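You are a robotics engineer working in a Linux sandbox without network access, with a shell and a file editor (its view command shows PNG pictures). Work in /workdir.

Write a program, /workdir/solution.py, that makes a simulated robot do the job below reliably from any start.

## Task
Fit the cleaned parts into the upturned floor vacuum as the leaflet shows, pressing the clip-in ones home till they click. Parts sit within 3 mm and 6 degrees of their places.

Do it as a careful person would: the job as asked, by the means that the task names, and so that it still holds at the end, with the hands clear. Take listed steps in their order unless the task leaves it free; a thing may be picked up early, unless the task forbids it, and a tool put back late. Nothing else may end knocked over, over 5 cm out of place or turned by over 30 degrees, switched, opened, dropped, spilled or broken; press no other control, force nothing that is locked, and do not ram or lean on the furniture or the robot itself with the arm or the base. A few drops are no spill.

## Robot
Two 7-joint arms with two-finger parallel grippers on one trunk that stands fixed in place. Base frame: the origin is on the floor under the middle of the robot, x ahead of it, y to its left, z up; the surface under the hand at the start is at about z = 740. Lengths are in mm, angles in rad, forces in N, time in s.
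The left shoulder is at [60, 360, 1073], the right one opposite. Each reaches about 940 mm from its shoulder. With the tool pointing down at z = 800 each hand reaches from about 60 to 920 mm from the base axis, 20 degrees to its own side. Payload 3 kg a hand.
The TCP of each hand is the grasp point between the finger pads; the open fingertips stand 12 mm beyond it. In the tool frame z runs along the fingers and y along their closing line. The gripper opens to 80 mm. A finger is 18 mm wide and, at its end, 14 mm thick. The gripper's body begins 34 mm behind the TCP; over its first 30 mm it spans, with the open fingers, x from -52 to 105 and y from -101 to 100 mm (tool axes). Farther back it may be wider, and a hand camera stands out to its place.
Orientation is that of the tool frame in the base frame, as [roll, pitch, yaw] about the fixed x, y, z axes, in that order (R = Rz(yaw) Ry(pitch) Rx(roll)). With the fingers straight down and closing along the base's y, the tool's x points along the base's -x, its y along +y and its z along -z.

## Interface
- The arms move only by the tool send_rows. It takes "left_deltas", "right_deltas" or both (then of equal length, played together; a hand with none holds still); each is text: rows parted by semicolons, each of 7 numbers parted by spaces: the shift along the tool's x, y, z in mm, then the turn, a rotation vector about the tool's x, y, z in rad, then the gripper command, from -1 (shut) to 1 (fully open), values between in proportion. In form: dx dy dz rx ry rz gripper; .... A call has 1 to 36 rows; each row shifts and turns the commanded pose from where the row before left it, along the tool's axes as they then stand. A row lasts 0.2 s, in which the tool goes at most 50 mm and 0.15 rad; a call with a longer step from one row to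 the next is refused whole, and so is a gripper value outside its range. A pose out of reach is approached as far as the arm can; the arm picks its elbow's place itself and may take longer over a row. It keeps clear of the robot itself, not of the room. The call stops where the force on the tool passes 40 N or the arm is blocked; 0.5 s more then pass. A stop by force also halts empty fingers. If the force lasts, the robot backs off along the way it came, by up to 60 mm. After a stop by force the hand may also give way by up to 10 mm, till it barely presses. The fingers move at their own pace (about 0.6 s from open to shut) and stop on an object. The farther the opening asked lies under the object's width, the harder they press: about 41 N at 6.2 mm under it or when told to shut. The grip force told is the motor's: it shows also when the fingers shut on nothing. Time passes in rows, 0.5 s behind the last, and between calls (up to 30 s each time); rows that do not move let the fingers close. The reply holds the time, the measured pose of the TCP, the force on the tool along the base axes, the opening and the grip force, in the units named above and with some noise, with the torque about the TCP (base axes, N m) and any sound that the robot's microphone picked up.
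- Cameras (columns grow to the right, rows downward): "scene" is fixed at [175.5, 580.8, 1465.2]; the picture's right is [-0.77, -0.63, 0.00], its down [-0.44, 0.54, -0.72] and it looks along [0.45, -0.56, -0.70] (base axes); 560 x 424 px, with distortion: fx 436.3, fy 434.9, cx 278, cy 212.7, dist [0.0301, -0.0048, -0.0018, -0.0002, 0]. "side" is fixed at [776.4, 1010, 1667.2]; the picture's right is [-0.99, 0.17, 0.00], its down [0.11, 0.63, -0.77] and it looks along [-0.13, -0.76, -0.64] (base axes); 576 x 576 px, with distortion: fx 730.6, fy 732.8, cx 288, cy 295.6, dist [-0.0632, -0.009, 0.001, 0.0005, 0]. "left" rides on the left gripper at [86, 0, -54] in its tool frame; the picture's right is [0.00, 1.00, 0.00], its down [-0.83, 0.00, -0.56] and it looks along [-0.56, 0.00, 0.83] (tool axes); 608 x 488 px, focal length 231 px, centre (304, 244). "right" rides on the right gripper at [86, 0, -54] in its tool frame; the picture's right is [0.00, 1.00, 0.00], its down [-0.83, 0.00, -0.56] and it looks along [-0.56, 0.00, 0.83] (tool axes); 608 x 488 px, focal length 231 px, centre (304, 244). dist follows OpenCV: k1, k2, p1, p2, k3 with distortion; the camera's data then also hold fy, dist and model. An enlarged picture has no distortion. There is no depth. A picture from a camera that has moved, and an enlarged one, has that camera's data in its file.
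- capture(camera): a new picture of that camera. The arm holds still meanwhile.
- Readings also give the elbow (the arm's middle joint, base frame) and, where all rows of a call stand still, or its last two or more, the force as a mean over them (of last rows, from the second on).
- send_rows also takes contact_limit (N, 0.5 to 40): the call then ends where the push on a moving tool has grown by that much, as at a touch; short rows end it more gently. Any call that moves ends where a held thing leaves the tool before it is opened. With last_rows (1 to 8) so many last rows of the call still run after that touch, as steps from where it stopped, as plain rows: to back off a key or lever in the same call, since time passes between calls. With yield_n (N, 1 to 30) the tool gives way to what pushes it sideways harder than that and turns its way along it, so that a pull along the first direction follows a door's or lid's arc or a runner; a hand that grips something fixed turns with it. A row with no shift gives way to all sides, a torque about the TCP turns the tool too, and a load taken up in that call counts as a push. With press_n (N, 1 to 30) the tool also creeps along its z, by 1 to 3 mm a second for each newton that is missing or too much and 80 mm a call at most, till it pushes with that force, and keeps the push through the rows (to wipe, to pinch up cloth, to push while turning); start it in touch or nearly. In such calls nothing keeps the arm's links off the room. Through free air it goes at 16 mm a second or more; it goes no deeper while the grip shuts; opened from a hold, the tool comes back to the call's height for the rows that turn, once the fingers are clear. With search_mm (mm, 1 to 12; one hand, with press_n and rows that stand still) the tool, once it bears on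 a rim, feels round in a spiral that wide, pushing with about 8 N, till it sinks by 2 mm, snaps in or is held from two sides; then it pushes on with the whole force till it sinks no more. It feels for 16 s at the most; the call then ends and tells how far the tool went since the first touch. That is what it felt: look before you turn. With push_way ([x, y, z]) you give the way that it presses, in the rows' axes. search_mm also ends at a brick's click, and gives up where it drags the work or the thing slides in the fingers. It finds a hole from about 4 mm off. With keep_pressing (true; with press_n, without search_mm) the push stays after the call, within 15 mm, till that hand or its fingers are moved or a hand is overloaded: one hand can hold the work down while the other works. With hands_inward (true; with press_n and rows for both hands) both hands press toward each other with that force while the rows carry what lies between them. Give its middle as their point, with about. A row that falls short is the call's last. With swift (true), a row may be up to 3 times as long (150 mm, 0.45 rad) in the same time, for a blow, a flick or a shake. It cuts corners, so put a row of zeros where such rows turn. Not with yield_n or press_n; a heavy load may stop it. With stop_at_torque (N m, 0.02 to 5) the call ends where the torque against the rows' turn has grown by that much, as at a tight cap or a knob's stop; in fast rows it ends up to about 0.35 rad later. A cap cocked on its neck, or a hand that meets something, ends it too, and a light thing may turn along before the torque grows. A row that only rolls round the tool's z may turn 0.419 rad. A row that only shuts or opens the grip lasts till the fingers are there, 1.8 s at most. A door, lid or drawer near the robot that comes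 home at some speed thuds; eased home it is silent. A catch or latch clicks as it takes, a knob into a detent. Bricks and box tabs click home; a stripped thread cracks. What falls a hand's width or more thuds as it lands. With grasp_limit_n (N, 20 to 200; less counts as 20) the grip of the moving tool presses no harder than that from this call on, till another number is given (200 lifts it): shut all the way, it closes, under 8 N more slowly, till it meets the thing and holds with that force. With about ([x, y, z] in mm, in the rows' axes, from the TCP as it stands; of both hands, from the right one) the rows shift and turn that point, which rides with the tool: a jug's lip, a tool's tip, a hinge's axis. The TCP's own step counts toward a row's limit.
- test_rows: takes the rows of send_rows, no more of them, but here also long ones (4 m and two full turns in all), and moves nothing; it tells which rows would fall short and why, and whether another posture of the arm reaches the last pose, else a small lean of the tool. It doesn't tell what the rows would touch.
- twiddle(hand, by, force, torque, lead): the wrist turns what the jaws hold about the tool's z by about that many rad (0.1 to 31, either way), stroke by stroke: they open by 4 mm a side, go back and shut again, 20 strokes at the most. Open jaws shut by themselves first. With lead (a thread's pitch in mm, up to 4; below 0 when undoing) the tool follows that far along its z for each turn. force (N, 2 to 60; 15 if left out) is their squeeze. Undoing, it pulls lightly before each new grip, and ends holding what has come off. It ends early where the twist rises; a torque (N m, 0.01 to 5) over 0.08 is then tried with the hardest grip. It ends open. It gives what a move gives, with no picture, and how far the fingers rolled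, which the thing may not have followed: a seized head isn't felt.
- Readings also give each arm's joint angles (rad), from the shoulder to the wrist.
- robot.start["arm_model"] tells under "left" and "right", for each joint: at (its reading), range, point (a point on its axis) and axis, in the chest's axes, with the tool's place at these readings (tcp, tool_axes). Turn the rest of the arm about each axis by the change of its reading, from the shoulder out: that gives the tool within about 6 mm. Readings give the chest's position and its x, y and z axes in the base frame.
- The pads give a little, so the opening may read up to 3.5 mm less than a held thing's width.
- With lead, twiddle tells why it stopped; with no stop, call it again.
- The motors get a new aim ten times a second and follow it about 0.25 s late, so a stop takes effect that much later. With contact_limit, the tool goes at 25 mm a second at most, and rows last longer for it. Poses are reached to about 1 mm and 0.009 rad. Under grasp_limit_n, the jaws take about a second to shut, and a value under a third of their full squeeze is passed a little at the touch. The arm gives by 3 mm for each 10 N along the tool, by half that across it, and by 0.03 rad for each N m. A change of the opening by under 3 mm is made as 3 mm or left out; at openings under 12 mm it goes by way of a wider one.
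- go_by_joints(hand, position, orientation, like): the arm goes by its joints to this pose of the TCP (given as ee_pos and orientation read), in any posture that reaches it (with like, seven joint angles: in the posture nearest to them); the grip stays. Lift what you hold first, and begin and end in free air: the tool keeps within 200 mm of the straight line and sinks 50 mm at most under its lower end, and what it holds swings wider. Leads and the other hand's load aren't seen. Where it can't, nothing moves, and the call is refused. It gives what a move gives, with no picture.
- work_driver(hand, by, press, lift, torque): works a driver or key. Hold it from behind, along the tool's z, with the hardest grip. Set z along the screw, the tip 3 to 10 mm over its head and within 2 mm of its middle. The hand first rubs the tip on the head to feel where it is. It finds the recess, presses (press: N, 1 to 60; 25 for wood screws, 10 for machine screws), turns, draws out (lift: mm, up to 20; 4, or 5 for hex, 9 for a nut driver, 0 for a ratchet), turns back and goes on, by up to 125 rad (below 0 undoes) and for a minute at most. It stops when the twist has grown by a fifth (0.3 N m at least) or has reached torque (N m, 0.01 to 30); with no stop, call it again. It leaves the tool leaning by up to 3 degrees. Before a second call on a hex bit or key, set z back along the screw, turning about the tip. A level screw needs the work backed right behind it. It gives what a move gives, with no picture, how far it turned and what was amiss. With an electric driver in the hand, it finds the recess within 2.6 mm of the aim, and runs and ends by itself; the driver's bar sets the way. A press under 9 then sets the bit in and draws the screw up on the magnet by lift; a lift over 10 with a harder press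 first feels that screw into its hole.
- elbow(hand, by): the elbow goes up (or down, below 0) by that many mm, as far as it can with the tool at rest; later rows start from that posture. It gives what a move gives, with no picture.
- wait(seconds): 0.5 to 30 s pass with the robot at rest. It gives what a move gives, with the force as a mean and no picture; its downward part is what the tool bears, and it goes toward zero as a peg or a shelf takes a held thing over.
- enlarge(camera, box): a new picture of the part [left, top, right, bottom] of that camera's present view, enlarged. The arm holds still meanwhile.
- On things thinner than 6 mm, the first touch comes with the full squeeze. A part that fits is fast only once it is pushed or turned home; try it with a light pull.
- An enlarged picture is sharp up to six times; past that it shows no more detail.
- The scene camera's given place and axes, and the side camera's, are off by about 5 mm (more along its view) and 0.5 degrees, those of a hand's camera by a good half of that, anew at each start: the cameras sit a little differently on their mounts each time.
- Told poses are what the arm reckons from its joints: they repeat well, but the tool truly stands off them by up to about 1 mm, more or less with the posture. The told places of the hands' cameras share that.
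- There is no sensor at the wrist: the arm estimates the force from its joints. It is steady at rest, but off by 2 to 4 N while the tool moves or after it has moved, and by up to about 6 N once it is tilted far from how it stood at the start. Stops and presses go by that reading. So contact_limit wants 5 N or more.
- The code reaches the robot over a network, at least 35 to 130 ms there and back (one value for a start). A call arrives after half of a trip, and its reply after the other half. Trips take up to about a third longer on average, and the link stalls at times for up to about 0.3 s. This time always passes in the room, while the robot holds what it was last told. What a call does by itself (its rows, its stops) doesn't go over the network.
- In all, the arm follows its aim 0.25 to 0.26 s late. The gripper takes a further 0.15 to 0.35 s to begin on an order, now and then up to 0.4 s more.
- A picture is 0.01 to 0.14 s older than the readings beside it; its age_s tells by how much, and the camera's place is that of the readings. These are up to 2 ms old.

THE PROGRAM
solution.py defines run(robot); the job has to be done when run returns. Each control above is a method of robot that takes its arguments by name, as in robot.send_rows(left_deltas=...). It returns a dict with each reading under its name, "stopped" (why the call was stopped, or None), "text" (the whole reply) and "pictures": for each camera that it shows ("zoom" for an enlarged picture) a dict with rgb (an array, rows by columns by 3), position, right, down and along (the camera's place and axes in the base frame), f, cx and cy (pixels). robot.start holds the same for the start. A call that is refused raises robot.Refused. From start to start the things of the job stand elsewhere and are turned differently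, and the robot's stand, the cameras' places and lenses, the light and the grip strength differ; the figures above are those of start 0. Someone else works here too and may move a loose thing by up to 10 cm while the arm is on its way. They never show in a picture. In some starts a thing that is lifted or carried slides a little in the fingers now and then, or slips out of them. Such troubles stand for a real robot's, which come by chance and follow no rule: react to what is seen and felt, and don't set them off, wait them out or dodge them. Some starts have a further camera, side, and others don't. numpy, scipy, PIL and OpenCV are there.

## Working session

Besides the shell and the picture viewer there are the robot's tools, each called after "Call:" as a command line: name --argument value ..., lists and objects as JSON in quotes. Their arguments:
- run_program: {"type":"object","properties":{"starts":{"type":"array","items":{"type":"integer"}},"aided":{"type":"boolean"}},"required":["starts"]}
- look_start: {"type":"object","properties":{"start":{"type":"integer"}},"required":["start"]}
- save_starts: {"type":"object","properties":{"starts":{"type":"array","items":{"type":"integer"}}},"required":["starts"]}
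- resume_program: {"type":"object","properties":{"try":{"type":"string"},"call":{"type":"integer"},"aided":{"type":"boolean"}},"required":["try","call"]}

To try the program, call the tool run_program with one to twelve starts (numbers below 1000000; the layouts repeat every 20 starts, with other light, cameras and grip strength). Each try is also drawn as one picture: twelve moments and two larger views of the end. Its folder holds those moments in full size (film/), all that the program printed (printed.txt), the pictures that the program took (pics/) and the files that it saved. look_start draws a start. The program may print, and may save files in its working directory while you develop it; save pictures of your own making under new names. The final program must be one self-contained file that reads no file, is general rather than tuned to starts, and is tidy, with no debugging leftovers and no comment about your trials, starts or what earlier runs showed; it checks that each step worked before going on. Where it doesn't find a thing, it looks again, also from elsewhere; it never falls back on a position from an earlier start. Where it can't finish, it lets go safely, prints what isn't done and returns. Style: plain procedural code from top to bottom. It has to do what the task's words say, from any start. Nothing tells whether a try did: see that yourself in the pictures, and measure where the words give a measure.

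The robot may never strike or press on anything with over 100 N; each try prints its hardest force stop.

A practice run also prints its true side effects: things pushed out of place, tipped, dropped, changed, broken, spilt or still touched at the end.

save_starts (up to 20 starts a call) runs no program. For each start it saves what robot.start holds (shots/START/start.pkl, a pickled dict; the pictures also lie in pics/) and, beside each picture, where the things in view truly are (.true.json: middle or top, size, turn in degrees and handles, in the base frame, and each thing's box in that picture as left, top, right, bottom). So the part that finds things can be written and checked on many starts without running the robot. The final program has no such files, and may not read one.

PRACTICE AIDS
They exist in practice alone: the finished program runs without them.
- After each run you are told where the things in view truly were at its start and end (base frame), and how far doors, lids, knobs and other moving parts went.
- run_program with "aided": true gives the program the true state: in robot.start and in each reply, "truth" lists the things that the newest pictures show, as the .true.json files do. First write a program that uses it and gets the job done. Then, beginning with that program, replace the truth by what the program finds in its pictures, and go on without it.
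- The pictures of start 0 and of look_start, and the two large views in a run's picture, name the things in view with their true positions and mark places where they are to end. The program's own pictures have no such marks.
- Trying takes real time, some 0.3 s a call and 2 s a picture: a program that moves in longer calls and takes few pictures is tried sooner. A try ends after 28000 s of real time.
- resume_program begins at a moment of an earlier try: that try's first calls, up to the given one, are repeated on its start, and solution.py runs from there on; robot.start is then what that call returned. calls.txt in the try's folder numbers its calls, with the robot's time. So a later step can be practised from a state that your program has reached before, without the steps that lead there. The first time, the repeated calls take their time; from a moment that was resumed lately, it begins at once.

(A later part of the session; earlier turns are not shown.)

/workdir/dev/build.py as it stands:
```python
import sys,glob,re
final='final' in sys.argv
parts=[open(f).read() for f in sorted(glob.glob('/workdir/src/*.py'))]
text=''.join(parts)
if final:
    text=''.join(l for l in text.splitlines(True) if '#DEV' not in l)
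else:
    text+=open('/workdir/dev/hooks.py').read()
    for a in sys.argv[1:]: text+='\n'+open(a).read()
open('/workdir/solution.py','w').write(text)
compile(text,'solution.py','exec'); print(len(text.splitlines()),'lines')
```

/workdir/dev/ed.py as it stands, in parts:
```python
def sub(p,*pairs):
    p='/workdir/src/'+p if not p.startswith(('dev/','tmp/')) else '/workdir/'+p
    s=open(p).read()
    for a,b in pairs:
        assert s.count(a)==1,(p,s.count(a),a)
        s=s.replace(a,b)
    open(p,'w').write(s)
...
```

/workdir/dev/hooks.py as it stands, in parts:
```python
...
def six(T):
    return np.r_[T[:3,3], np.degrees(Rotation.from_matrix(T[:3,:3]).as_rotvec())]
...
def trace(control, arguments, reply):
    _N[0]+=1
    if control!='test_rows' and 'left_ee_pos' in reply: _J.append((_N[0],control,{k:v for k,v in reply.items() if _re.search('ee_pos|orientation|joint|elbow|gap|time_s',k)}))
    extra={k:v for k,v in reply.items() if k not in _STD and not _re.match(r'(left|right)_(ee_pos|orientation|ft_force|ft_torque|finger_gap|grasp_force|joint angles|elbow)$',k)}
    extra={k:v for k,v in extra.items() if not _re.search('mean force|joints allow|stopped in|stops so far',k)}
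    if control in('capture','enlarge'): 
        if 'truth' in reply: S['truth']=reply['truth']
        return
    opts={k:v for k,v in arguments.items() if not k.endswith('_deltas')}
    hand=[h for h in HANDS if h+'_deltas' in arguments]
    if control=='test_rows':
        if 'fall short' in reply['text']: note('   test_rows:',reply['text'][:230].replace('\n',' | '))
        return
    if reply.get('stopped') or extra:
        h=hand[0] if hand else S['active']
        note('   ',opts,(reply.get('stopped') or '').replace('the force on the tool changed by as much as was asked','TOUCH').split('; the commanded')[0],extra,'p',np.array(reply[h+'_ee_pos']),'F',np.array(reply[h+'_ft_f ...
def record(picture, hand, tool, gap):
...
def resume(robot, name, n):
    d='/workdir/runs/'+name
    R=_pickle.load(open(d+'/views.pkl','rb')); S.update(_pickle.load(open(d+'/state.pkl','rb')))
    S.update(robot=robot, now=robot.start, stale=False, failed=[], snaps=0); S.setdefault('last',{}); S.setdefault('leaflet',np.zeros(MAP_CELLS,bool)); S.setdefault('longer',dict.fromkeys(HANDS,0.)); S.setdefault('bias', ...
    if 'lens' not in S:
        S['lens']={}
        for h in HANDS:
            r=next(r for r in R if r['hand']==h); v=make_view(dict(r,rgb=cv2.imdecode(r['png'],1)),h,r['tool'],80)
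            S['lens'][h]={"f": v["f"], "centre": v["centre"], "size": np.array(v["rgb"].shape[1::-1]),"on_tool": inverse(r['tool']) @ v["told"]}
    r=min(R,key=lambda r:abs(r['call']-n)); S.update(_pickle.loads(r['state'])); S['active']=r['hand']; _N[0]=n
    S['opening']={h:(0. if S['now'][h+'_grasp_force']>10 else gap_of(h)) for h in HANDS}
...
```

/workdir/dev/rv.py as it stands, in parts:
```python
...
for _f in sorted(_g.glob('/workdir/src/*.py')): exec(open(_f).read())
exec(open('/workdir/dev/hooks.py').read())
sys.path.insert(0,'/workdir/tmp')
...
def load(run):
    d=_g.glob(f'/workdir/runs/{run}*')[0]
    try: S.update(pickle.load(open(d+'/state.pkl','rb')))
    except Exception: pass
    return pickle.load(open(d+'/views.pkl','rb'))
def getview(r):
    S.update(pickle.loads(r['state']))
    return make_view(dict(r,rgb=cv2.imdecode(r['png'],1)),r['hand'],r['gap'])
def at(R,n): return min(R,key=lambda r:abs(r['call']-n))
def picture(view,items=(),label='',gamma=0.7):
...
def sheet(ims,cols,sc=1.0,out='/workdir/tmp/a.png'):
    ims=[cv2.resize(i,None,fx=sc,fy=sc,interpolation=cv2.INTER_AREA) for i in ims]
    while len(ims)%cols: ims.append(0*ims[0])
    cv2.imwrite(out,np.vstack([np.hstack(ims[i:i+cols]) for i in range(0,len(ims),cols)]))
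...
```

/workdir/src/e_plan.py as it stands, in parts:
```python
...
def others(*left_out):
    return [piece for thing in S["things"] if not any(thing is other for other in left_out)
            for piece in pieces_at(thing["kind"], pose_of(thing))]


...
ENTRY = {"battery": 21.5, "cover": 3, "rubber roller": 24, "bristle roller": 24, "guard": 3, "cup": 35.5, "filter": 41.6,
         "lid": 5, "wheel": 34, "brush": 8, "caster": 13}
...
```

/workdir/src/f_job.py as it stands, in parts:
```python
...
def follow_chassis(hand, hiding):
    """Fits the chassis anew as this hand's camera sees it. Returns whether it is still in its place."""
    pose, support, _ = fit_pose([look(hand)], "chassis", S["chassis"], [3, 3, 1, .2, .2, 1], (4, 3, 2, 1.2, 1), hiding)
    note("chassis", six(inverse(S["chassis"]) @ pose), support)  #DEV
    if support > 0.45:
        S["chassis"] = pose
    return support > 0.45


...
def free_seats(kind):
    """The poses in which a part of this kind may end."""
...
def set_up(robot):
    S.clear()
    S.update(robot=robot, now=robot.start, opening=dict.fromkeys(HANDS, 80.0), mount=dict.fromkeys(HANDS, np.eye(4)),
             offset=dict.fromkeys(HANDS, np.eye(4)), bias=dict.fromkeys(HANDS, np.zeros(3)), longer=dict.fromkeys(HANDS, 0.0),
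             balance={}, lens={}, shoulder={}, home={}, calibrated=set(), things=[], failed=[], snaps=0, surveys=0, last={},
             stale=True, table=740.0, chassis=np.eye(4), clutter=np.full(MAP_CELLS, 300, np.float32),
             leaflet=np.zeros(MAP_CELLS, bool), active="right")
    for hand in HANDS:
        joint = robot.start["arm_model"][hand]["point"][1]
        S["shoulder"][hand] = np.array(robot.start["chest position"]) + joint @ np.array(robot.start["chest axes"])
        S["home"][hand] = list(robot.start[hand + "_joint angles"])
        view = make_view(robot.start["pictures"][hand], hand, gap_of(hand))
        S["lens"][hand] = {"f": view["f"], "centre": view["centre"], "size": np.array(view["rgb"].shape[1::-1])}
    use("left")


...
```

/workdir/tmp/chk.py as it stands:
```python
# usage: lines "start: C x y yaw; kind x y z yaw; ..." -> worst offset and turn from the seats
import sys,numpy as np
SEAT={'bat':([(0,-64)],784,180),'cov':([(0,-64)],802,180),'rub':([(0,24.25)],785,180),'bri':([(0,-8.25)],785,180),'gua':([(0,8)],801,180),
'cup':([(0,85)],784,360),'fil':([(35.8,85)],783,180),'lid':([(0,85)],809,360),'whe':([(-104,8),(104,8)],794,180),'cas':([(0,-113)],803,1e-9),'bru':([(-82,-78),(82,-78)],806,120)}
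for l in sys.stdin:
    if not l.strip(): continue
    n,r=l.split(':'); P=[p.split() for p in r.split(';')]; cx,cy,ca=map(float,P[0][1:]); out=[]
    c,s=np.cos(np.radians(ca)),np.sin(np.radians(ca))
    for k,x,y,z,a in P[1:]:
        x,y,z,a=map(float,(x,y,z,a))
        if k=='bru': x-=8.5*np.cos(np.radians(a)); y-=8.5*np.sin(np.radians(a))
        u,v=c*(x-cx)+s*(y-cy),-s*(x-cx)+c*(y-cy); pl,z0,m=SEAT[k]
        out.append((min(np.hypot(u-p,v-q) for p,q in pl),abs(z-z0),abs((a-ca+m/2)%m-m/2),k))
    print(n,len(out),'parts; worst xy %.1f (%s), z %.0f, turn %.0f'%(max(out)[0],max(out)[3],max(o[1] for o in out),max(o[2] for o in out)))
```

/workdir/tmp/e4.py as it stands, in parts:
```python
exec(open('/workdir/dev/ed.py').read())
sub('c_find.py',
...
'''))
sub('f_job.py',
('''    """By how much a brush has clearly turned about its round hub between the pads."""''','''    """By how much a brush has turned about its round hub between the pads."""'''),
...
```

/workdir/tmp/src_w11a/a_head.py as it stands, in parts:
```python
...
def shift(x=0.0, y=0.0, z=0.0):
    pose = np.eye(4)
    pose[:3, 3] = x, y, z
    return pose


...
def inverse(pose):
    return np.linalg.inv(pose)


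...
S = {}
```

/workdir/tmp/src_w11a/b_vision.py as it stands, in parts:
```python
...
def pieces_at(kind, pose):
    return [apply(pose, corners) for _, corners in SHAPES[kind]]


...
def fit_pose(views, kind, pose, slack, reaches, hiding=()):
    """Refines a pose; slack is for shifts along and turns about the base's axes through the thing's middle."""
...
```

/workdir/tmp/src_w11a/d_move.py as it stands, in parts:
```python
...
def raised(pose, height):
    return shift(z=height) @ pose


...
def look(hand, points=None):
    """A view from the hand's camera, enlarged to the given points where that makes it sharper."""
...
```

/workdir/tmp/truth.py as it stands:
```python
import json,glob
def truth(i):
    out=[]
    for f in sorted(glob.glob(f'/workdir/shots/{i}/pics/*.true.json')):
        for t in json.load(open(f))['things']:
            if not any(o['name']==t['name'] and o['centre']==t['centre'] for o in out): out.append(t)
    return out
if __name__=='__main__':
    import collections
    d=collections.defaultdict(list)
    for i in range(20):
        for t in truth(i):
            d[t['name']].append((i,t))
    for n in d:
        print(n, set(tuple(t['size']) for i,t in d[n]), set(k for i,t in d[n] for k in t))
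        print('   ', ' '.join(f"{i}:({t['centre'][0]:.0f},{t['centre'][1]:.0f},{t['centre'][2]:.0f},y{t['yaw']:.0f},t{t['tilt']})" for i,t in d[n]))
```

Call:
run_program --starts '[225,226,227,228,229,230,231]'

```text
start 225: the program ran to its end; ended at 1272 s after 823 calls; force stops 1, the hardest at 40 N; side effects: none; picture: runs/047_start225/film.png
truly, at the start (base frame, mm): floor vacuum chassis middle [426.0, 106.0, 773.0], turned -168.0 degrees; bristle roller middle [411.0, 400.0, 754.0], turned -81.0 degrees; rubber roller middle [479.0, 367.0, 754.0], turned -90.0 degrees; battery pack middle [651.0, 48.0, 750.0], turned 6.0 degrees; dust cup middle [370.0, -161.0, 762.0], turned -65.0 degrees; pleated filter middle [523.0, -323.0, 757.0], turned 112.0 degrees; brush guard middle [624.0, 418.0, 746.0], turned 15.0 degrees; wheel unit middle [655.0, 145.0, 755.0], turned -141.0 degrees; wheel unit middle [789.0, 399.0, 755.0], turned 7.0 degrees; battery cover middle [615.0, -268.0, 747.0], turned -93.0 degrees; ball caster middle [794.0, -179.0, 752.0], turned 42.0 degrees; corner brush middle [668.0, -124.0, 748.0], turned -178.0 degrees; corner brush middle [714.0, -236.0, 748.0], turned 3.0 degrees; dust cup lid middle [525.0, -128.0, 746.0], turned 5.0 degrees; caster stand middle [499.0, -255.0, 749.0], turned -90.0 degrees; red label bottle middle [579.0, -400.0, 800.0], turned -90.0 degrees
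truly, at the end (base frame, mm): floor vacuum chassis middle [482.0, 118.0, 773.0], turned -168.0 degrees; bristle roller middle [481.0, 126.0, 785.0], turned 12.0 degrees; rubber roller middle [488.0, 95.0, 785.0], turned -168.0 degrees; battery pack middle [469.0, 181.0, 784.0], turned 12.0 degrees; dust cup middle [500.0, 35.0, 784.0], turned -168.0 degrees; pleated filter middle [466.0, 28.0, 783.0], turned 12.0 degrees; brush guard middle [484.0, 111.0, 801.0], turned 12.0 degrees; wheel unit middle [382.0, 89.0, 794.0], turned -168.0 degrees; wheel unit middle [586.0, 132.0, 794.0], turned 12.0 degrees; battery cover middle [469.0, 181.0, 802.0], turned 12.0 degrees; ball caster middle [459.0, 229.0, 803.0], turned 76.0 degrees; corner brush middle [392.0, 172.0, 806.0], turned -48.0 degrees; corner brush middle [552.0, 205.0, 806.0], turned -48.0 degrees; dust cup lid middle [500.0, 35.0, 809.0], turned -168.0 degrees
All parts are fitted.
calls 823 t 1272 real 1132 MB 343 surveys 2 {'=====': 21, 'felt': 5, 'again': 5, 'passed its limit': 1}

start 226: the program ran to its end; ended at 999 s after 659 calls; force stops 0; side effects: none; picture: runs/047_start226/film.png
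truly, at the start (base frame, mm): floor vacuum chassis middle [592.0, 93.0, 773.0], turned -91.0 degrees; bristle roller middle [408.0, 358.0, 754.0], turned 80.0 degrees; rubber roller middle [481.0, 346.0, 754.0], turned -88.0 degrees; battery pack middle [570.0, -135.0, 750.0], turned -78.0 degrees; dust cup middle [390.0, -141.0, 762.0], turned -166.0 degrees; pleated filter middle [379.0, -34.0, 757.0], turned -12.0 degrees; brush guard middle [603.0, 402.0, 746.0], turned -96.0 degrees; wheel unit middle [732.0, 430.0, 755.0], turned 159.0 degrees; wheel unit middle [668.0, 246.0, 755.0], turned -172.0 degrees; battery cover middle [602.0, -257.0, 747.0], turned 4.0 degrees; ball caster middle [368.0, -272.0, 752.0], turned 170.0 degrees; corner brush middle [660.0, -145.0, 748.0], turned -68.0 degrees; corner brush middle [820.0, -254.0, 748.0], turned -92.0 degrees; dust cup lid middle [501.0, -129.0, 746.0], turned -84.0 degrees; red label bottle middle [579.0, -400.0, 800.0], turned -90.0 degrees; trigger head middle [477.0, -395.0, 772.0], turned 0.0 degrees
truly, at the end (base frame, mm): floor vacuum chassis middle [592.0, 93.0, 773.0], turned -91.0 degrees; bristle roller middle [584.0, 94.0, 785.0], turned 89.0 degrees; rubber roller middle [617.0, 92.0, 785.0], turned -91.0 degrees; battery pack middle [529.0, 94.0, 784.0], turned -91.0 degrees; dust cup middle [677.0, 92.0, 784.0], turned -91.0 degrees; pleated filter middle [676.0, 56.0, 783.0], turned 90.0 degrees; brush guard middle [600.0, 93.0, 801.0], turned -91.0 degrees; wheel unit middle [598.0, -11.0, 794.0], turned -91.0 degrees; wheel unit middle [602.0, 197.0, 794.0], turned -91.0 degrees; battery cover middle [528.0, 94.0, 802.0], turned 89.0 degrees; ball caster middle [479.0, 95.0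, 803.0], turned 89.0 degrees; corner brush middle [513.0, 4.0, 806.0], turned -91.0 degrees; corner brush middle [515.0, 168.0, 806.0], turned -91.0 degrees; dust cup lid middle [677.0, 92.0, 809.0], turned -91.0 degrees
All parts are fitted.
calls 659 t 999 real 859 MB 326 surveys 1 {'=====': 17, 'felt': 1, '] out of reach': 1}

start 227: the program ran to its end; ended at 1183 s after 817 calls; force stops 1, the hardest at 50 N; side effects: none; picture: runs/047_start227/film.png
truly, at the start (base frame, mm): floor vacuum chassis middle [470.0, -69.0, 773.0], turned 178.0 degrees; bristle roller middle [451.0, 203.0, 754.0], turned -77.0 degrees; rubber roller middle [365.0, 231.0, 754.0], turned 89.0 degrees; battery pack middle [569.0, -327.0, 750.0], turned -141.0 degrees; dust cup middle [424.0, -285.0, 762.0], turned -90.0 degrees; pleated filter middle [353.0, -289.0, 757.0], turned -68.0 degrees; brush guard middle [558.0, 245.0, 746.0], turned 82.0 degrees; wheel unit middle [818.0, 216.0, 755.0], turned -92.0 degrees; wheel unit middle [678.0, 123.0, 755.0], turned 153.0 degrees; battery cover middle [624.0, -436.0, 747.0], turned 81.0 degrees; ball caster middle [649.0, -284.0, 752.0], turned -79.0 degrees; corner brush middle [678.0, -199.0, 748.0], turned -10.0 degrees; corner brush middle [744.0, -397.0, 748.0], turned -15.0 degrees; dust cup lid middle [369.0, -420.0, 746.0], turned -42.0 degrees; caster stand middle [499.0, -405.0, 749.0], turned -90.0 degrees; trigger head middle [477.0, -545.0, 772.0], turned 0.0 degrees
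truly, at the end (base frame, mm): floor vacuum chassis middle [464.0, -69.0, 773.0], turned 177.0 degrees; bristle roller middle [465.0, -62.0, 785.0], turned -3.0 degrees; rubber roller middle [463.0, -94.0, 785.0], turned -3.0 degrees; battery pack middle [468.0, -6.0, 784.0], turned 176.0 degrees; dust cup middle [460.0, -154.0, 784.0], turned 177.0 degrees; pleated filter middle [424.0, -151.0, 783.0], turned 177.0 degrees; brush guard middle [463.0, -77.0, 801.0], turned 177.0 degrees; wheel unit middle [360.0, -72.0, 794.0], turned 177.0 degrees; wheel unit middle [567.0, -83.0, 794.0], turned 177.0 degrees; battery cover middle [467.0, -6.0, 802.0], turned -3.0 degrees; ball caster middle [470.0, 43.0, 803.0], turned 80.0 degrees; corner brush middle [391.0, 20.0, 806.0], turned 57.0 degrees; corner brush middle [542.0, 4.0, 806.0], turned 177.0 degrees; dust cup lid middle [460.0, -154.0, 809.0], turned 177.0 degrees; green label bottle middle [494.0, -630.0, 800.0], turned -90.0 degrees; trigger head middle [477.0, -545.0, 772.0], turned 0.0 degrees
All parts are fitted.
calls 817 t 1183 real 1057 MB 474 surveys 1 {'=====': 20, 'pick failed': 1, 'felt': 4, 'pushed clip': 1, 'again': 2, '] out of reach': 10, 'passed its limit': 1}

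start 228: the program ran to its end; ended at 1036 s after 711 calls; force stops 0; side effects: none; picture: runs/047_start228/film.png
truly, at the start (base frame, mm): floor vacuum chassis middle [567.0, -51.0, 773.0], turned -95.0 degrees; bristle roller middle [410.0, 229.0, 754.0], turned -63.0 degrees; rubber roller middle [497.0, 185.0, 754.0], turned -93.0 degrees; battery pack middle [571.0, -287.0, 750.0], turned -91.0 degrees; dust cup middle [433.0, -287.0, 762.0], turned -84.0 degrees; pleated filter middle [403.0, -398.0, 757.0], turned 42.0 degrees; brush guard middle [573.0, 243.0, 746.0], turned -89.0 degrees; wheel unit middle [673.0, 235.0, 755.0], turned -13.0 degrees; wheel unit middle [813.0, 207.0, 755.0], turned 3.0 degrees; battery cover middle [601.0, -400.0, 747.0], turned -90.0 degrees; ball caster middle [346.0, -265.0, 752.0], turned 23.0 degrees; corner brush middle [672.0, -279.0, 748.0], turned -81.0 degrees; corner brush middle [694.0, -431.0, 748.0], turned -69.0 degrees; dust cup lid middle [512.0, -292.0, 746.0], turned -88.0 degrees; caster stand middle [499.0, -405.0, 749.0], turned -90.0 degrees; trigger head middle [477.0, -545.0, 772.0], turned 0.0 degrees
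truly, at the end (base frame, mm): floor vacuum chassis middle [566.0, -52.0, 773.0], turned -95.0 degrees; bristle roller middle [558.0, -51.0, 785.0], turned -95.0 degrees; rubber roller middle [590.0, -54.0, 785.0], turned -95.0 degrees; battery pack middle [502.0, -45.0, 784.0], turned -95.0 degrees; dust cup middle [651.0, -60.0, 784.0], turned -95.0 degrees; pleated filter middle [648.0, -95.0, 783.0], turned 83.0 degrees; brush guard middle [574.0, -53.0, 801.0], turned -95.0 degrees; wheel unit middle [564.0, -156.0, 794.0], turned -95.0 degrees; wheel unit middle [584.0, 51.0, 794.0], turned -95.0 degrees; battery cover middle [502.0, -46.0, 802.0], turned -95.0 degrees; ball caster middle [453.0, -41.0, 803.0], turned -151.0 degrees; corner brush middle [474.0, -121.0, 806.0], turned 145.0 degrees; corner brush middle [504.0, 41.0, 806.0], turned 24.0 degrees; dust cup lid middle [651.0, -60.0, 809.0], turned -96.0 degrees; green label bottle middle [494.0, -630.0, 800.0], turned -90.0 degrees; trigger head middle [477.0, -545.0, 772.0], turned 0.0 degrees
All parts are fitted.
calls 711 t 1036 real 927 MB 329 surveys 1 {'=====': 17, 'felt': 2, 'again': 1}

start 229: the program ran to its end; ended at 1061 s after 702 calls; force stops 0; side effects: none; picture: runs/047_start229/film.png
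truly, at the start (base frame, mm): floor vacuum chassis middle [502.0, 86.0, 773.0], turned -87.0 degrees; bristle roller middle [355.0, 443.0, 754.0], turned -27.0 degrees; rubber roller middle [299.0, 150.0, 754.0], turned 81.0 degrees; battery pack middle [618.0, -102.0, 750.0], turned -172.0 degrees; dust cup middle [374.0, -135.0, 762.0], turned -90.0 degrees; pleated filter middle [299.0, -231.0, 757.0], turned -18.0 degrees; brush guard middle [506.0, 345.0, 746.0], turned -83.0 degrees; wheel unit middle [689.0, 420.0, 755.0], turned -10.0 degrees; wheel unit middle [621.0, 296.0, 755.0], turned 149.0 degrees; battery cover middle [543.0, -261.0, 747.0], turned -83.0 degrees; ball caster middle [538.0, -138.0, 752.0], turned 106.0 degrees; corner brush middle [279.0, -56.0, 748.0], turned -151.0 degrees; corner brush middle [732.0, -206.0, 748.0], turned -162.0 degrees; dust cup lid middle [454.0, -140.0, 746.0], turned -90.0 degrees; red label bottle middle [529.0, -400.0, 800.0], turned -90.0 degrees; caster stand middle [449.0, -255.0, 749.0], turned -90.0 degrees
truly, at the end (base frame, mm): floor vacuum chassis middle [502.0, 86.0, 773.0], turned -87.0 degrees; bristle roller middle [495.0, 86.0, 785.0], turned -87.0 degrees; rubber roller middle [527.0, 88.0, 785.0], turned 93.0 degrees; battery pack middle [439.0, 83.0, 784.0], turned -87.0 degrees; dust cup middle [588.0, 91.0, 784.0], turned -87.0 degrees; pleated filter middle [589.0, 55.0, 783.0], turned 93.0 degrees; brush guard middle [510.0, 87.0, 801.0], turned -87.0 degrees; wheel unit middle [505.0, 190.0, 794.0], turned -87.0 degrees; wheel unit middle [516.0, -17.0, 794.0], turned -87.0 degrees; battery cover middle [439.0, 82.0, 802.0], turned 93.0 degrees; ball caster middle [390.0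, 80.0, 803.0], turned 142.0 degrees; corner brush middle [422.0, 4.0, 806.0], turned 153.0 degrees; corner brush middle [420.0, 155.0, 806.0], turned -87.0 degrees; dust cup lid middle [588.0, 91.0, 809.0], turned -87.0 degrees; green label bottle middle [444.0, -480.0, 800.0], turned -90.0 degrees
All parts are fitted.
calls 702 t 1061 real 920 MB 394 surveys 1 {'=====': 18, 'pick failed': 1, 'felt': 2, 'again': 2}

start 230: the program ran to its end; ended at 1015 s after 681 calls; force stops 1, the hardest at 40 N; side effects: none; picture: runs/047_start230/film.png
truly, at the start (base frame, mm): floor vacuum chassis middle [489.0, -10.0, 773.0], turned -90.0 degrees; bristle roller middle [337.0, 341.0, 754.0], turned -37.0 degrees; rubber roller middle [443.0, 238.0, 754.0], turned -94.0 degrees; battery pack middle [661.0, -89.0, 750.0], turned 84.0 degrees; dust cup middle [364.0, -235.0, 762.0], turned -71.0 degrees; pleated filter middle [307.0, -118.0, 757.0], turned 130.0 degrees; brush guard middle [538.0, 261.0, 746.0], turned -83.0 degrees; wheel unit middle [681.0, 357.0, 755.0], turned 110.0 degrees; wheel unit middle [648.0, 228.0, 755.0], turned -173.0 degrees; battery cover middle [567.0, -301.0, 747.0], turned -93.0 degrees; ball caster middle [342.0, -388.0, 752.0], turned 33.0 degrees; corner brush middle [571.0, -199.0, 748.0], turned 5.0 degrees; corner brush middle [659.0, -316.0, 748.0], turned -106.0 degrees; dust cup lid middle [455.0, -234.0, 746.0], turned -87.0 degrees; caster stand middle [449.0, -355.0, 749.0], turned -90.0 degrees; trigger head middle [427.0, -495.0, 772.0], turned 0.0 degrees
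truly, at the end (base frame, mm): floor vacuum chassis middle [489.0, -10.0, 773.0], turned -90.0 degrees; bristle roller middle [481.0, -9.0, 785.0], turned -90.0 degrees; rubber roller middle [513.0, -9.0, 785.0], turned -90.0 degrees; dust cup middle [574.0, -10.0, 784.0], turned -90.0 degrees; pleated filter middle [573.0, -45.0, 783.0], turned -91.0 degrees; brush guard middle [497.0, -10.0, 801.0], turned -90.0 degrees; wheel unit middle [497.0, -114.0, 794.0], turned -90.0 degrees; wheel unit middle [497.0, 94.0, 794.0], turned 90.0 degrees; battery cover middle [425.0, -10.0, 802.0], turned -90.0 degrees; ball caster middle [376.0, -10.0, 803.0], turned 165.0 degrees; corner brush middle [418.0, -88.0, 806.0], turned 29.0 degrees; corner brush middle [411.0, 64.0, 806.0], turned -90.0 degrees; dust cup lid middle [574.0, -10.0, 809.0], turned -90.0 degrees; green label bottle middle [444.0, -580.0, 800.0], turned -90.0 degrees; trigger head middle [427.0, -495.0, 772.0], turned 0.0 degrees
All parts are fitted.
calls 681 t 1015 real 867 MB 324 surveys 1 {'=====': 16, 'felt': 1, 'passed its limit': 1}

start 231: the program ran to its end; ended at 1197 s after 813 calls; force stops 1, the hardest at 40 N; side effects: none; picture: runs/047_start231/film.png
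truly, at the start (base frame, mm): floor vacuum chassis middle [477.0, 59.0, 773.0], turned 89.0 degrees; bristle roller middle [313.0, 331.0, 754.0], turned 75.0 degrees; rubber roller middle [287.0, 107.0, 754.0], turned 88.0 degrees; battery pack middle [286.0, -178.0, 750.0], turned 60.0 degrees; dust cup middle [370.0, -203.0, 762.0], turned -93.0 degrees; pleated filter middle [346.0, -327.0, 757.0], turned -121.0 degrees; brush guard middle [520.0, 343.0, 746.0], turned -84.0 degrees; wheel unit middle [408.0, 374.0, 755.0], turned 23.0 degrees; wheel unit middle [661.0, 355.0, 755.0], turned -153.0 degrees; battery cover middle [549.0, -285.0, 747.0], turned -110.0 degrees; ball caster middle [681.0, -342.0, 752.0], turned 2.0 degrees; corner brush middle [609.0, -164.0, 748.0], turned -62.0 degrees; corner brush middle [687.0, -274.0, 748.0], turned -3.0 degrees; dust cup lid middle [499.0, -153.0, 746.0], turned -91.0 degrees; caster stand middle [449.0, -305.0, 749.0], turned -90.0 degrees; red label bottle middle [529.0, -450.0, 800.0], turned -90.0 degrees
truly, at the end (base frame, mm): floor vacuum chassis middle [478.0, 59.0, 773.0], turned 89.0 degrees; bristle roller middle [486.0, 60.0, 785.0], turned 89.0 degrees; rubber roller middle [453.0, 59.0, 785.0], turned -91.0 degrees; battery pack middle [542.0, 58.0, 784.0], turned 89.0 degrees; dust cup middle [393.0, 61.0, 784.0], turned 89.0 degrees; pleated filter middle [394.0, 97.0, 783.0], turned 88.0 degrees; brush guard middle [470.0, 59.0, 801.0], turned -91.0 degrees; wheel unit middle [471.0, 163.0, 794.0], turned 89.0 degrees; wheel unit middle [468.0, -45.0, 794.0], turned -91.0 degrees; battery cover middle [542.0, 58.0, 802.0], turned -91.0 degrees; ball caster middle [591.0, 58.0, 803.0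], turned -62.0 degrees; corner brush middle [547.0, -28.0, 806.0], turned -151.0 degrees; corner brush middle [557.0, 148.0, 806.0], turned 89.0 degrees; dust cup lid middle [393.0, 61.0, 809.0], turned 89.0 degrees; green label bottle middle [444.0, -530.0, 800.0], turned -90.0 degrees
All parts are fitted.
calls 813 t 1196 real 1024 MB 491 surveys 1 {'=====': 21, 'LOST': 2, 'pick failed': 1, 'felt': 1, 'SLID': 3, 'again': 3, 'passed its limit': 1}
```

```bash
cd /workdir; python3 tmp/chk.py <<'E'
225: C 482 118 -168; bri 481 126 785 12; rub 488 95 785 -168; bat 469 181 784 12; cup 500 35 784 -168; fil 466 28 783 12; gua 484 111 801 12; whe 382 89 794 -168; whe 586 132 794 12; cov 469 181 802 12; cas 459 229 803 0; bru 392 172 806 -48; bru 552 205 806 -48; lid 500 35 809 -168
226: C 592 93 -91; bri 584 94 785 89; rub 617 92 785 -91; bat 529 94 784 -91; cup 677 92 784 -91; fil 676 56 783 90; gua 600 93 801 -91; whe 598 -11 794 -91; whe 602 197 794 -91; cov 528 94 802 89; cas 479 95 803 0; bru 513 4 806 -91; bru 515 168 806 -91; lid 677 92 809 -91
227: C 464 -69 177; bri 465 -62 785 -3; rub 463 -94 785 -3; bat 468 -6 784 176; cup 460 -154 784 177; fil 424 -151 783 177; gua 463 -77 801 177; whe 360 -72 794 177; whe 567 -83 794 177; cov 467 -6 802 -3; cas 470 43 803 0; bru 391 20 806 57; bru 542 4 806 177; lid 460 -154 809 177
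228: C 566 -52 -95; bri 558 -51 785 -95; rub 590 -54 785 -95; bat 502 -45 784 -95; cup 651 -60 784 -95; fil 648 -95 783 83; gua 574 -53 801 -95; whe 564 -156 794 -95; whe 584 51 794 -95; cov 502 -46 802 -95; cas 453 -41 803 0; bru 474 -121 806 145; bru 504 41 806 24; lid 651 -60 809 -96
229: C 502 86 -87; bri 495 86 785 -87; rub 527 88 785 93; bat 439 83 784 -87; cup 588 91 784 -87; fil 589 55 783 93; gua 510 87 801 -87; whe 505 190 794 -87; whe 516 -17 794 -87; cov 439 82 802 93; cas 390 80 803 0; bru 422 4 806 153; bru 420 155 806 -87; lid 588 91 809 -87
230: C 489 -10 -90; bri 481 -9 785 -90; rub 513 -9 785 -90; cup 574 -10 784 -90; fil 573 -45 783 -91; gua 497 -10 801 -90; whe 497 -114 794 -90; whe 497 94 794 90; cov 425 -10 802 -90; cas 376 -10 803 0; bru 418 -88 806 29; bru 411 64 806 -90; lid 574 -10 809 -90
231: C 478 59 89; bri 486 60 785 89; rub 453 59 785 -91; bat 542 58 784 89; cup 393 61 784 89; fil 394 97 783 88; gua 470 59 801 -91; whe 471 163 794 89; whe 468 -45 794 -91; cov 542 58 802 -91; cas 591 58 803 0; bru 547 -28 806 -151; bru 557 148 806 89; lid 393 61 809 89
E
F() { grep -v -E "test_rows|ELBOW|'by': 200" | sed -E "s/, 'push_way': \[[^]]*\]//; s/stopped in row [0-9]+ \((left|right) hand\)://; s/the force on the tool //; s/\(the readings are from after the stop\);?//" | cut -c1-$1; }
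echo 225; cat runs/047_start225/log.txt | F 190 | grep -n -E "\] chassis|survey|passed its|=====" | awk '/chassis \[/ && !/ (0\.9[0-9]?|1\.0|0\.8[0-9]?)$/ || /survey|passed/' ; echo 227;  cat runs/047_start227/log.txt | F 200 | grep -B12 -A4 "pushed clip"
```

```text
225 13 parts; worst xy 1.5 (fil), z 0, turn 0
226 13 parts; worst xy 1.0 (bat), z 0, turn 1
227 13 parts; worst xy 1.4 (bri), z 0, turn 1
228 13 parts; worst xy 1.4 (bat), z 0, turn 2
229 13 parts; worst xy 1.3 (bri), z 0, turn 0
230 12 parts; worst xy 1.3 (fil), z 0, turn 1
231 13 parts; worst xy 1.2 (bri), z 0, turn 1
225
5:[70 t92] survey [425.6,106.2,798,0.1,0.1,-168.2] wheel:0.82@679,163 cover:0.80@614,-267 lid:0.79@524,-129 wheel:0.74@760,395 battery:0.71@650,47 bristle roller:0.67@410,400 cup:0.64@369,-160
10:[91 t153] chassis [0.3,-0.7,0.1,0,0,0.2] 0.51
17:[100 t166] chassis [0.2,-0.2,-0.3,0,0,0] 0.53
24:[109 t181] chassis [-0.3,0.2,0.2,0,0,0.0] 0.5
31:[118 t195] chassis [-0.2,-0.2,0,0,0,0.0] 0.5
43:[147 t240] chassis [-0.5,-0.2,0,0,0,-0.2] 0.43
48:[193 t296] survey [481.2,118.4,798.3,0,0,-168.3] lid:0.84@524,-128 cover:0.78@614,-267 battery:0.77@649,48 wheel:0.70@678,164 wheel:0.67@760,395 bristle roller:0.65@410,400 cup:0.56@369,-160
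186:[744 t1160]     {'press_n': 30}  passed its limit at 40 N  {'heard': 'snap'} p [459.5,228.1,832.5] F [-0.8,1.5,-1.3] gap 0.0
193:[767 t1195] chassis [-0.8,-0.2,-0.4,0,0,0.1] 0.76
227
[556 t759] last look wheel [0.2,-0.6,0.0] 0.18 0.48
[563 t767] gripped wheel 18.0 [0.5,0.5,0.2,0.2,0,0.2] pushed [0.5,0.3] 0.9
[567 t774] held wheel still [0,0,0,0.0] 0.66 slid [0,0,-0.1,0.3] 0.66  gap 18.0
[568 t774] chassis [0.5,0.2,-0.4,0,0,-0.7] 0.93
[571 t778]     {'contact_limit': 8}  TOUCH {} p [568.2,-88.2,818.8] F [-0.2,-1.9,2.6] gap 18.0
[571 t778] down wheel short 6.31 [-0.6,-0.8,6.2] enough 9.31
[579 t790] pressed wheel [0.3,0.7,2.6] [-1.0, -0.1, 9.0] 0
[579 t790] pressed wheel [0.3,0.7,2.6] [-1.0, -0.1, 9.0] 0
[581 t792]     {'contact_limit': 8}  TOUCH {} p [568.7,-86.7,837.1] F [-2.3,0.1,5.8] gap 0.0
[582 t794] pressed wheel [1.2,1.1,2.4] [-8.1, -5.6, 29.9] 0
[585 t813]     {'press_n': 30, 'search_mm': 3}  {'the right tool went since the first touch': [1.7, -0.4, 0.4]} p [570.6,-87.3,837.3] F [-5.1,2.3,9.9] gap 0.0
[585 t813] pressed wheel [2,-0.5,2.8] [-5.1, 2.3, 9.9] 0
[587 t815] pushed clip wheel
[588 t816]     {}  passed its limit at 50 N  {'heard': 'snap'} p [571,-87.7,836.1] F [-3.2,-0.5,9.1] gap 10.0
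[588 t816] pressed wheel [2.4,-0.9,1.6] [-3.2, -0.5, 9.1] 1
[594 t829] ===== wheel left [-10.9,0,22.1,0,-75,0.0] [593.8,138.8,754.6] False 26.06  
[598 t837] last look wheel [0.1,-1.1,0] 0.11 0.83
```

```bash
cd /workdir; sed -n '/^def fit_outline/,$p' src/b_vision.py | tail -16; cat > tmp/b9.py <<'E'
exec(open('/workdir/dev/rv.py').read())
import re,os,multiprocessing as mp
note=lambda *a:None
def one(d):
    R=load(d.split('/')[-1]); out=[]; kind=None; rng=np.random.default_rng(1)
    for l in open(d+'/log.txt'):
        m=re.match(r'\[\d+ t\d+\] ===== ([a-z ]+) (left|right) \S+ \[(\S+)\]',l)
        if m: kind=m[1]; g=np.array([float(x) for x in m[3].split(',')])
        m=re.match(r'\[(\d+) t\d+\] chassis \[\S+ (\S+)',l)
        if not m: continue
        v=getview(at(R,int(m[1]))); seat=min(free_seats(kind),key=lambda s:np.linalg.norm(s[:3,3]-g))
        hid=others()+pieces_at(kind,raised(seat,ENTRY[kind]+28))
        f=lambda p:tuple(round(float(x),2) for x in fit_pose([v],'chassis',p,[3,3,1,.2,.2,1],(4,3,2,1.2,1),hid)[1:])
        way=S['chassis'][:3,int(rng.integers(2))]*rng.uniform(10,90)*rng.choice([-1,1])
        out.append((d[-3:],kind[:3],f(S['chassis']),f(shift(*way)@S['chassis'])))
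    return out
with mp.Pool(2) as P: A=sum(P.map(one,sorted(_g.glob('/workdir/runs/04[67]_*'))),[])
print(len(A),'lowest weakest:',[(a[0],a[1],*a[2]) for a in sorted(A,key=lambda a:a[2][1])[:12]])
print('lowest support:',[(a[0],a[1],*a[2]) for a in sorted(A,key=lambda a:a[2][0])[:10]])
print('shifted, highest support',[a[3] for a in sorted(A,key=lambda a:-a[3][0])[:8]],'highest weakest',[a[3] for a in sorted(A,key=lambda a:-a[3][1])[:8]])
E
OMP_NUM_THREADS=1 python3 tmp/b9.py
```

```text
            q = q - np.linalg.solve(normal, jacobian.T @ (weight * miss) + q / slack ** 2)
    found = (abs(misses(q)) < 0.5 + 0.6 * grain) & (clear > 0.15)
    got, wanted = (rows.T @ rows + np.diag(4 * slack ** -2) for rows in (jacobian[found], jacobian))
    S['grown'] = q[-1]  #DEV
    return q[:-1], float(found.mean()), float(np.linalg.eigvals(np.linalg.solve(wanted, got)).real.min())


def fit_pose(views, kind, pose, slack, reaches, hiding=()):
    """Refines a pose; slack is for shifts along and turns about the base's axes through the thing's middle."""
    middle = pose[:3, 3] if kind == "chassis" else np.vstack(pieces_at(kind, pose)).mean(axis=0)

    def moved(q):
        return shift(*middle) @ nudge(q) @ shift(*-middle) @ pose

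    q, *supports = fit_outline(views, outline_of(kind), lambda q, view: (moved(q), camera_of(view)), slack, reaches, hiding)
    return moved(q), *supports
205 lowest weakest: [('227', 'lid', 0.78, 0.16), ('225', 'bru', 0.89, 0.18), ('225', 'bat', 0.45, 0.2), ('225', 'bat', 0.5, 0.22), ('225', 'bat', 0.53, 0.24), ('225', 'bat', 0.51, 0.25), ('225', 'bat', 0.51, 0.25), ('227', 'fil', 0.47, 0.29), ('221', 'cup', 0.63, 0.38), ('224', 'cup', 0.64, 0.39), ('229', 'bru', 0.75, 0.44), ('219', 'cup', 0.68, 0.47)]
lowest support: [('225', 'bat', 0.45, 0.2), ('227', 'fil', 0.47, 0.29), ('225', 'bat', 0.5, 0.22), ('225', 'bat', 0.51, 0.25), ('225', 'bat', 0.51, 0.25), ('225', 'bat', 0.53, 0.24), ('221', 'cup', 0.63, 0.38), ('224', 'cup', 0.64, 0.39), ('219', 'cup', 0.68, 0.47), ('219', 'cas', 0.71, 0.48)]
shifted, highest support [(0.66, 0.09), (0.62, 0.32), (0.57, 0.17), (0.57, 0.41), (0.55, 0.18), (0.52, 0.26), (0.51, 0.18), (0.51, 0.24)] highest weakest [(0.57, 0.41), (0.42, 0.33), (0.62, 0.32), (0.36, 0.3), (0.41, 0.28), (0.43, 0.27), (0.34, 0.27), (0.26, 0.27)]
```

```bash
cd /workdir; grep -hE "^\[[0-9]+ t[0-9]+\] chassis \[" runs/0{3,4}*/log.txt | awk '{print $NF}' | sort -n | awk '{a[NR]=$1} END{print NR; for(i=1;i<=24;i++) printf "%s ",a[i]; print ""}'; grep -E "^\[[0-9]+ t[0-9]+\] chassis \[.* 0\.[0-5][0-9]?$" runs/0{3,4}*/log.txt | grep -v 047_start225 | cut -c6-90; python3 - <<'E'
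exec(open('dev/ed.py').read())
sub('f_job.py',('''    pose, support, _ = fit_pose([look(hand)], "chassis", S["chassis"], [3, 3, 1, .2, .2, 1], (4, 3, 2, 1.2, 1), hiding)
    note("chassis", six(inverse(S["chassis"]) @ pose), support)  #DEV
    if support > 0.45:
        S["chassis"] = pose
    return support > 0.45
''','''    pose, support, weakest = fit_pose([look(hand)], "chassis", S["chassis"], [3, 3, 1, .2, .2, 1], (4, 3, 2, 1.2, 1), hiding)
    note("chassis", six(inverse(S["chassis"]) @ pose), weakest, support)  #DEV
    # Pushed along its pockets, the chassis still shows half its edges where they were; so a first doubt is followed up.
    in_place = support > 0.45 and (support + weakest > 0.9 or S["doubts"] > 0)
    S["chassis"], S["doubts"] = (pose, 0) if in_place else (S["chassis"], S["doubts"] + 1)
    return in_place
'''),('''failed=[], snaps=0, surveys=0, last={},
             stale=True,''','''failed=[], snaps=0, surveys=0, last={},
             doubts=0, stale=True,'''))
sub('dev/hooks.py',("S.setdefault('last',{});","S.setdefault('last',{}); S.setdefault('doubts',0);"))
E
```

```text
693
0.16 0.16 0.18 0.19 0.2 0.23 0.43 0.46 0.5 0.5 0.51 0.53 0.59 0.62 0.63 0.64 0.66 0.68 0.69 0.69 0.71 0.71 0.72 0.73 
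030_start176/log.txt:[643 t984] chassis [0.6,0.3,-0.6,0,0,0.0] 0.59
034_start181/log.txt:[1206 t2046] chassis [0.3,0.3,0,0,0,0.1] 0.16
034_start181/log.txt:[1230 t2077] chassis [0.9,0.6,0,0,0,0.0] 0.19
034_start181/log.txt:[1254 t2108] chassis [0.1,0.9,0,0,0,0] 0.16
034_start181/log.txt:[1287 t2160] chassis [-0.4,-0.1,0,0,0,-0.1] 0.18
034_start181/log.txt:[1317 t2201] chassis [-0.5,0.2,0,0,0,0] 0.2
034_start181/log.txt:[1346 t2252] chassis [0.4,0.5,-0.1,0,0,0] 0.23
047_start227/log.txt:[370 t521] chassis [1.5,0.4,0,0,0,-1.0] 0.46
```

```bash
cd /workdir; grep -B3 -E "^\[(1206|1287) t[0-9]+\] chassis \[" runs/034_start181/log.txt | cut -c1-130;  grep -E "^\[(3[5-9][0-9]) " runs/047_start227/log.txt | grep -E "=====|chassis|down|felt" | cut -c1-130; cat > tmp/b10.py <<'E'
exec(open('/workdir/dev/rv.py').read())
ims=[]
for run,n in (('034_start181',1206),('047_start227',370)):
    R=load(run); v=getview(at(R,n)); ims.append(picture(v,[('chassis',S['chassis'],(0,255,0))],run))
sheet(ims,2,0.9)
E
python3 tmp/b10.py
```

```text
[1194 t2031] last look brush [0.2,-0.1,0.0] 0.02 0.97
[1201 t2040] gripped brush 22.7 [-0.3,-0.1,0.1,-0.2,-0.1,0.1] pushed [0.3,0.4] 0.91
[1205 t2046] held brush still [0,0,0,-0.1] 0.83 slid [-0.3,0,0.1,0.2] 0.8  gap 22.7
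[1206 t2046] chassis [0.3,0.3,0,0,0,0.1] 0.16
--
[1284 t2159]     {'hand': 'left', 'by': 200}  {'left hand out of reach, approached as far as the arm can': 'row 1'} p [441.1,86.6,
[1284 t2159] ELBOW 71.78 [298,283.2,1282.8] [290.2,270.1,1286.9] [-0.185, 1.503] [-0.136, 1.494] [0,0,0.2]
[1286 t2160] held brush still [0,0,0,0.1] 0.93 slid [-0.1,0,0.1,0] 0.92  gap 22.7
[1287 t2160] chassis [-0.4,-0.1,0,0,0,-0.1] 0.18
[351 t492] ===== filter left [0,0,37,0,0,-90.0] [431.1,-151.1,764.8] True 4.27  
[370 t521] chassis [1.5,0.4,0,0,0,-1.0] 0.46
[376 t528] down filter short 17.14 [0.9,0.5,40.4] enough 20.14
[377 t535] felt filter [-3.6,0.5,16.3]
[392 t557] ===== lid right [-1.8,0,19.7,0,-15,0.0] [464,-152.7,801.6] True 2.8  
```

View /workdir/tmp/a.png

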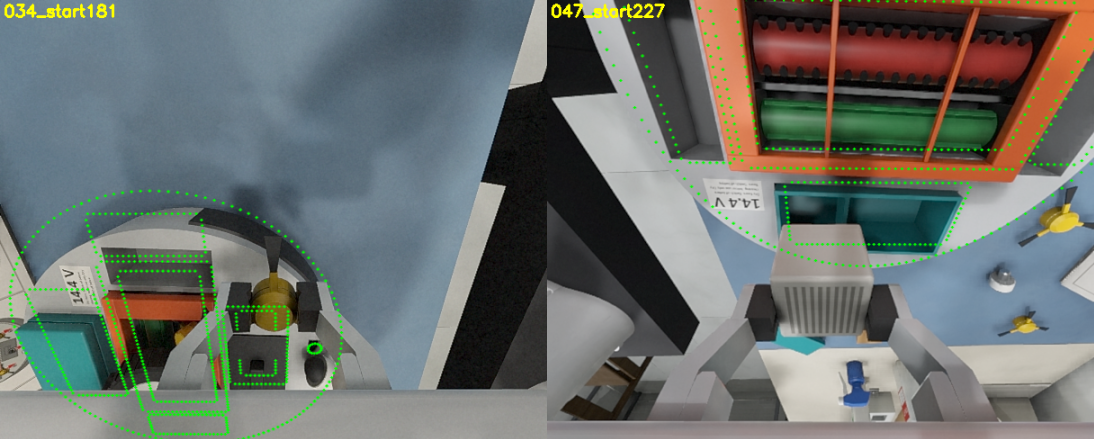

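```bash
cd /workdir; python3 - <<'E'
s=open('tmp/b9.py').read()
s=s.replace("f=lambda p:tuple(round(float(x),2) for x in fit_pose([v],'chassis',p,[3,3,1,.2,.2,1],(4,3,2,1.2,1),hid)[1:])",
"""def f(p):
            F=[fit_pose([v],'chassis',p,[k,k,1,.2,.2,k/3],r,hid) for k,r in ((3,(4,3,2,1.2,1)),(8,(10,8,6,4,3,2,1.2,1)))]
            b=F[1] if F[1][1]>F[0][1]+.1 else F[0]
            return round(float(b[1]),2),round(float(b[2]),2),b is F[1],round(float(np.linalg.norm((b[0]-S['chassis'])[:2,3])),1)""")
s+="print('wide used',[(a[0],a[1],*a[2]) for a in A if a[2][2]])\nprint('false accepts',[a[3] for a in A if a[3][0]>.45 and a[3][0]+a[3][1]>.9 and a[3][3]>2])"
open('tmp/b9.py','w').write(s)
E
OMP_NUM_THREADS=1 python3 tmp/b9.py | grep -E "lowest w|wide|false" | cut -c1-600;  grep -E "^\[(3[1-5][0-9]) " runs/047_start227/log.txt | grep -E "=====|chassis|down|felt|search|pressed" | sed -E "s/, 'push_way': \[[^]]*\]//" | cut -c1-170
```

```text
205 lowest weakest: [('225', 'bru', 0.89, 0.18, False, 0.2), ('225', 'bat', 0.45, 0.2, False, 0.5), ('225', 'bat', 0.5, 0.22, False, 0.2), ('225', 'bat', 0.53, 0.24, False, 0.3), ('225', 'bat', 0.51, 0.25, False, 0.7), ('225', 'bat', 0.51, 0.25, False, 0.4), ('221', 'cup', 0.63, 0.38, False, 0.6), ('224', 'cup', 0.64, 0.39, False, 0.3), ('229', 'bru', 0.75, 0.44, False, 0.6), ('219', 'cup', 0.68, 0.47, False, 0.3), ('227', 'cas', 0.9, 0.47, False, 0.5), ('219', 'cas', 0.71, 0.48, False, 0.7)]
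wide used [('227', 'fil', 0.78, 0.63, True, 4.9), ('227', 'lid', 0.91, 0.79, True, 3.7)]
false accepts [(0.97, 0.97, True, 29.9), (0.62, 0.32, False, 42.3), (0.98, 0.96, True, 58.1), (0.72, 0.52, True, 69.8)]
[351 t492] ===== filter left [0,0,37,0,0,-90.0] [431.1,-151.1,764.8] True 4.27  
```

```bash
cd /workdir; sed -i "s/print('false accepts',\[a\[3\] for/print('false accepts',[a for/" tmp/b9.py; OMP_NUM_THREADS=1 python3 tmp/b9.py | grep -E "false" | cut -c1-600;  sed -n '/===== cup/,/===== filter/p' runs/047_start227/log.txt | grep -v -E "test_rows|ELBOW|'by': 200" | sed -E "s/, 'push_way': \[[^]]*\]//; s/stopped in row [0-9]+ \((left|right) hand\)://" | cut -c1-190
```

```text
false accepts [('222', 'cas', (0.88, 0.72, False, 0.7), (0.97, 0.97, True, 29.9)), ('224', 'rub', (0.97, 0.94, False, 0.0), (0.62, 0.32, False, 42.3)), ('225', 'bat', (0.51, 0.25, False, 0.4), (0.98, 0.96, True, 58.1)), ('228', 'bru', (0.83, 0.7, False, 0.4), (0.72, 0.52, True, 69.8))]
[261 t357] ===== cup left [13.6,0,42,0,0,90.0] [466.7,-152.8,762.2] True 4.57  
[266 t371] last look cup [0.4,0,0.0] 0.06 0.94
[274 t380] gripped cup 2.2 [0.4,0.2,0,0.1,0.2,0.1] pushed [0.6,-0.4] 0.81
[279 t387] held cup still [-0.1,-0.1,0.1,0.0] 0.99 slid [-0.2,-0.1,0.3,-0.1] 0.99  gap 2.2
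[280 t387] chassis [-0.1,-0.4,0.2,0,0,0.0] 0.72
[284 t392]     {'contact_limit': 8}  TOUCH {} p [454.1,-152.4,836.0] F [-1.8,-0.9,0.2] gap 2.2
[284 t392] down cup short 0.0 [0.2,0.2,31.1] enough 3.0
[285 t410]     {'press_n': 9, 'search_mm': 4}  {'the left tool went since the first touch': [-9.0, -2.2, -0.2]} p [445.3,-154.8,803.8] F [-0.7,-0.7,5.9] gap 2.2
[285 t410] felt cup [-8.7,-2.3,-1.1]
[294 t425] pressed cup [0.5,-0.9,-0.1] [-3.2, 0.5, 9.6] 0
[294 t425] pressed cup [0.5,-0.9,-0.1] [-3.2, 0.5, 9.6] 0
[297 t426] ===== filter left [0,0,37,0,0,90.0] [431.1,-151.1,764.8] True 3.56  
```

```bash
cd /workdir; python3 - <<'E'
exec(open('dev/ed.py').read())
sub('f_job.py',('''    pose, support, weakest = fit_pose([look(hand)], "chassis", S["chassis"], [3, 3, 1, .2, .2, 1], (4, 3, 2, 1.2, 1), hiding)
''','''    views = [look(hand)]
    near = fit_pose(views, "chassis", S["chassis"], [3, 3, 1, .2, .2, 1], (4, 3, 2, 1.2, 1), hiding)
    wide = fit_pose(views, "chassis", S["chassis"], [8, 8, 1, .2, .2, 2.7], (10, 8, 6, 4, 3, 2, 1.2, 1), hiding)
    pose, support, weakest = wide if wide[1] > near[1] + 0.1 else near
'''))
E
sed -n '/^def follow_chassis/,/^def down_of/p' src/f_job.py; grep -n "doubts" src/*.py | cut -c1-140; python3 dev/build.py
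```

```text
def follow_chassis(hand, hiding):
    """Fits the chassis anew as this hand's camera sees it. Returns whether it is still in its place."""
    views = [look(hand)]
    near = fit_pose(views, "chassis", S["chassis"], [3, 3, 1, .2, .2, 1], (4, 3, 2, 1.2, 1), hiding)
    wide = fit_pose(views, "chassis", S["chassis"], [8, 8, 1, .2, .2, 2.7], (10, 8, 6, 4, 3, 2, 1.2, 1), hiding)
    pose, support, weakest = wide if wide[1] > near[1] + 0.1 else near
    note("chassis", six(inverse(S["chassis"]) @ pose), weakest, support)  #DEV
    # Pushed along its pockets, the chassis still shows half its edges where they were; so a first doubt is followed up.
    in_place = support > 0.45 and (support + weakest > 0.9 or S["doubts"] > 0)
    S["chassis"], S["doubts"] = (pose, 0) if in_place else (S["chassis"], S["doubts"] + 1)
    return in_place


def down_of(hand):
src/f_job.py:322:    in_place = support > 0.45 and (support + weakest > 0.9 or S["doubts"] > 0)
src/f_job.py:323:    S["chassis"], S["doubts"] = (pose, 0) if in_place else (S["chassis"], S["doubts"] + 1)
src/f_job.py:645:             doubts=0, stale=True, table=740.0, chassis=np.eye(4), clutter=np.full(MAP_CELLS, 300, np.float32),
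2042 lines
```

```bash
cd /workdir; python3 dev/build.py final; python3 tmp/lint.py; cp solution.py tmp/final_048.py; cp -r src tmp/src_w11b; grep -n -i -E "DEV|note\(|trial|start [0-9]|pickle|open\(" solution.py | head
```

```text
1930 lines
unused []
dups {'GRASPS'}
undefined {'sides'}
S keys once []
```

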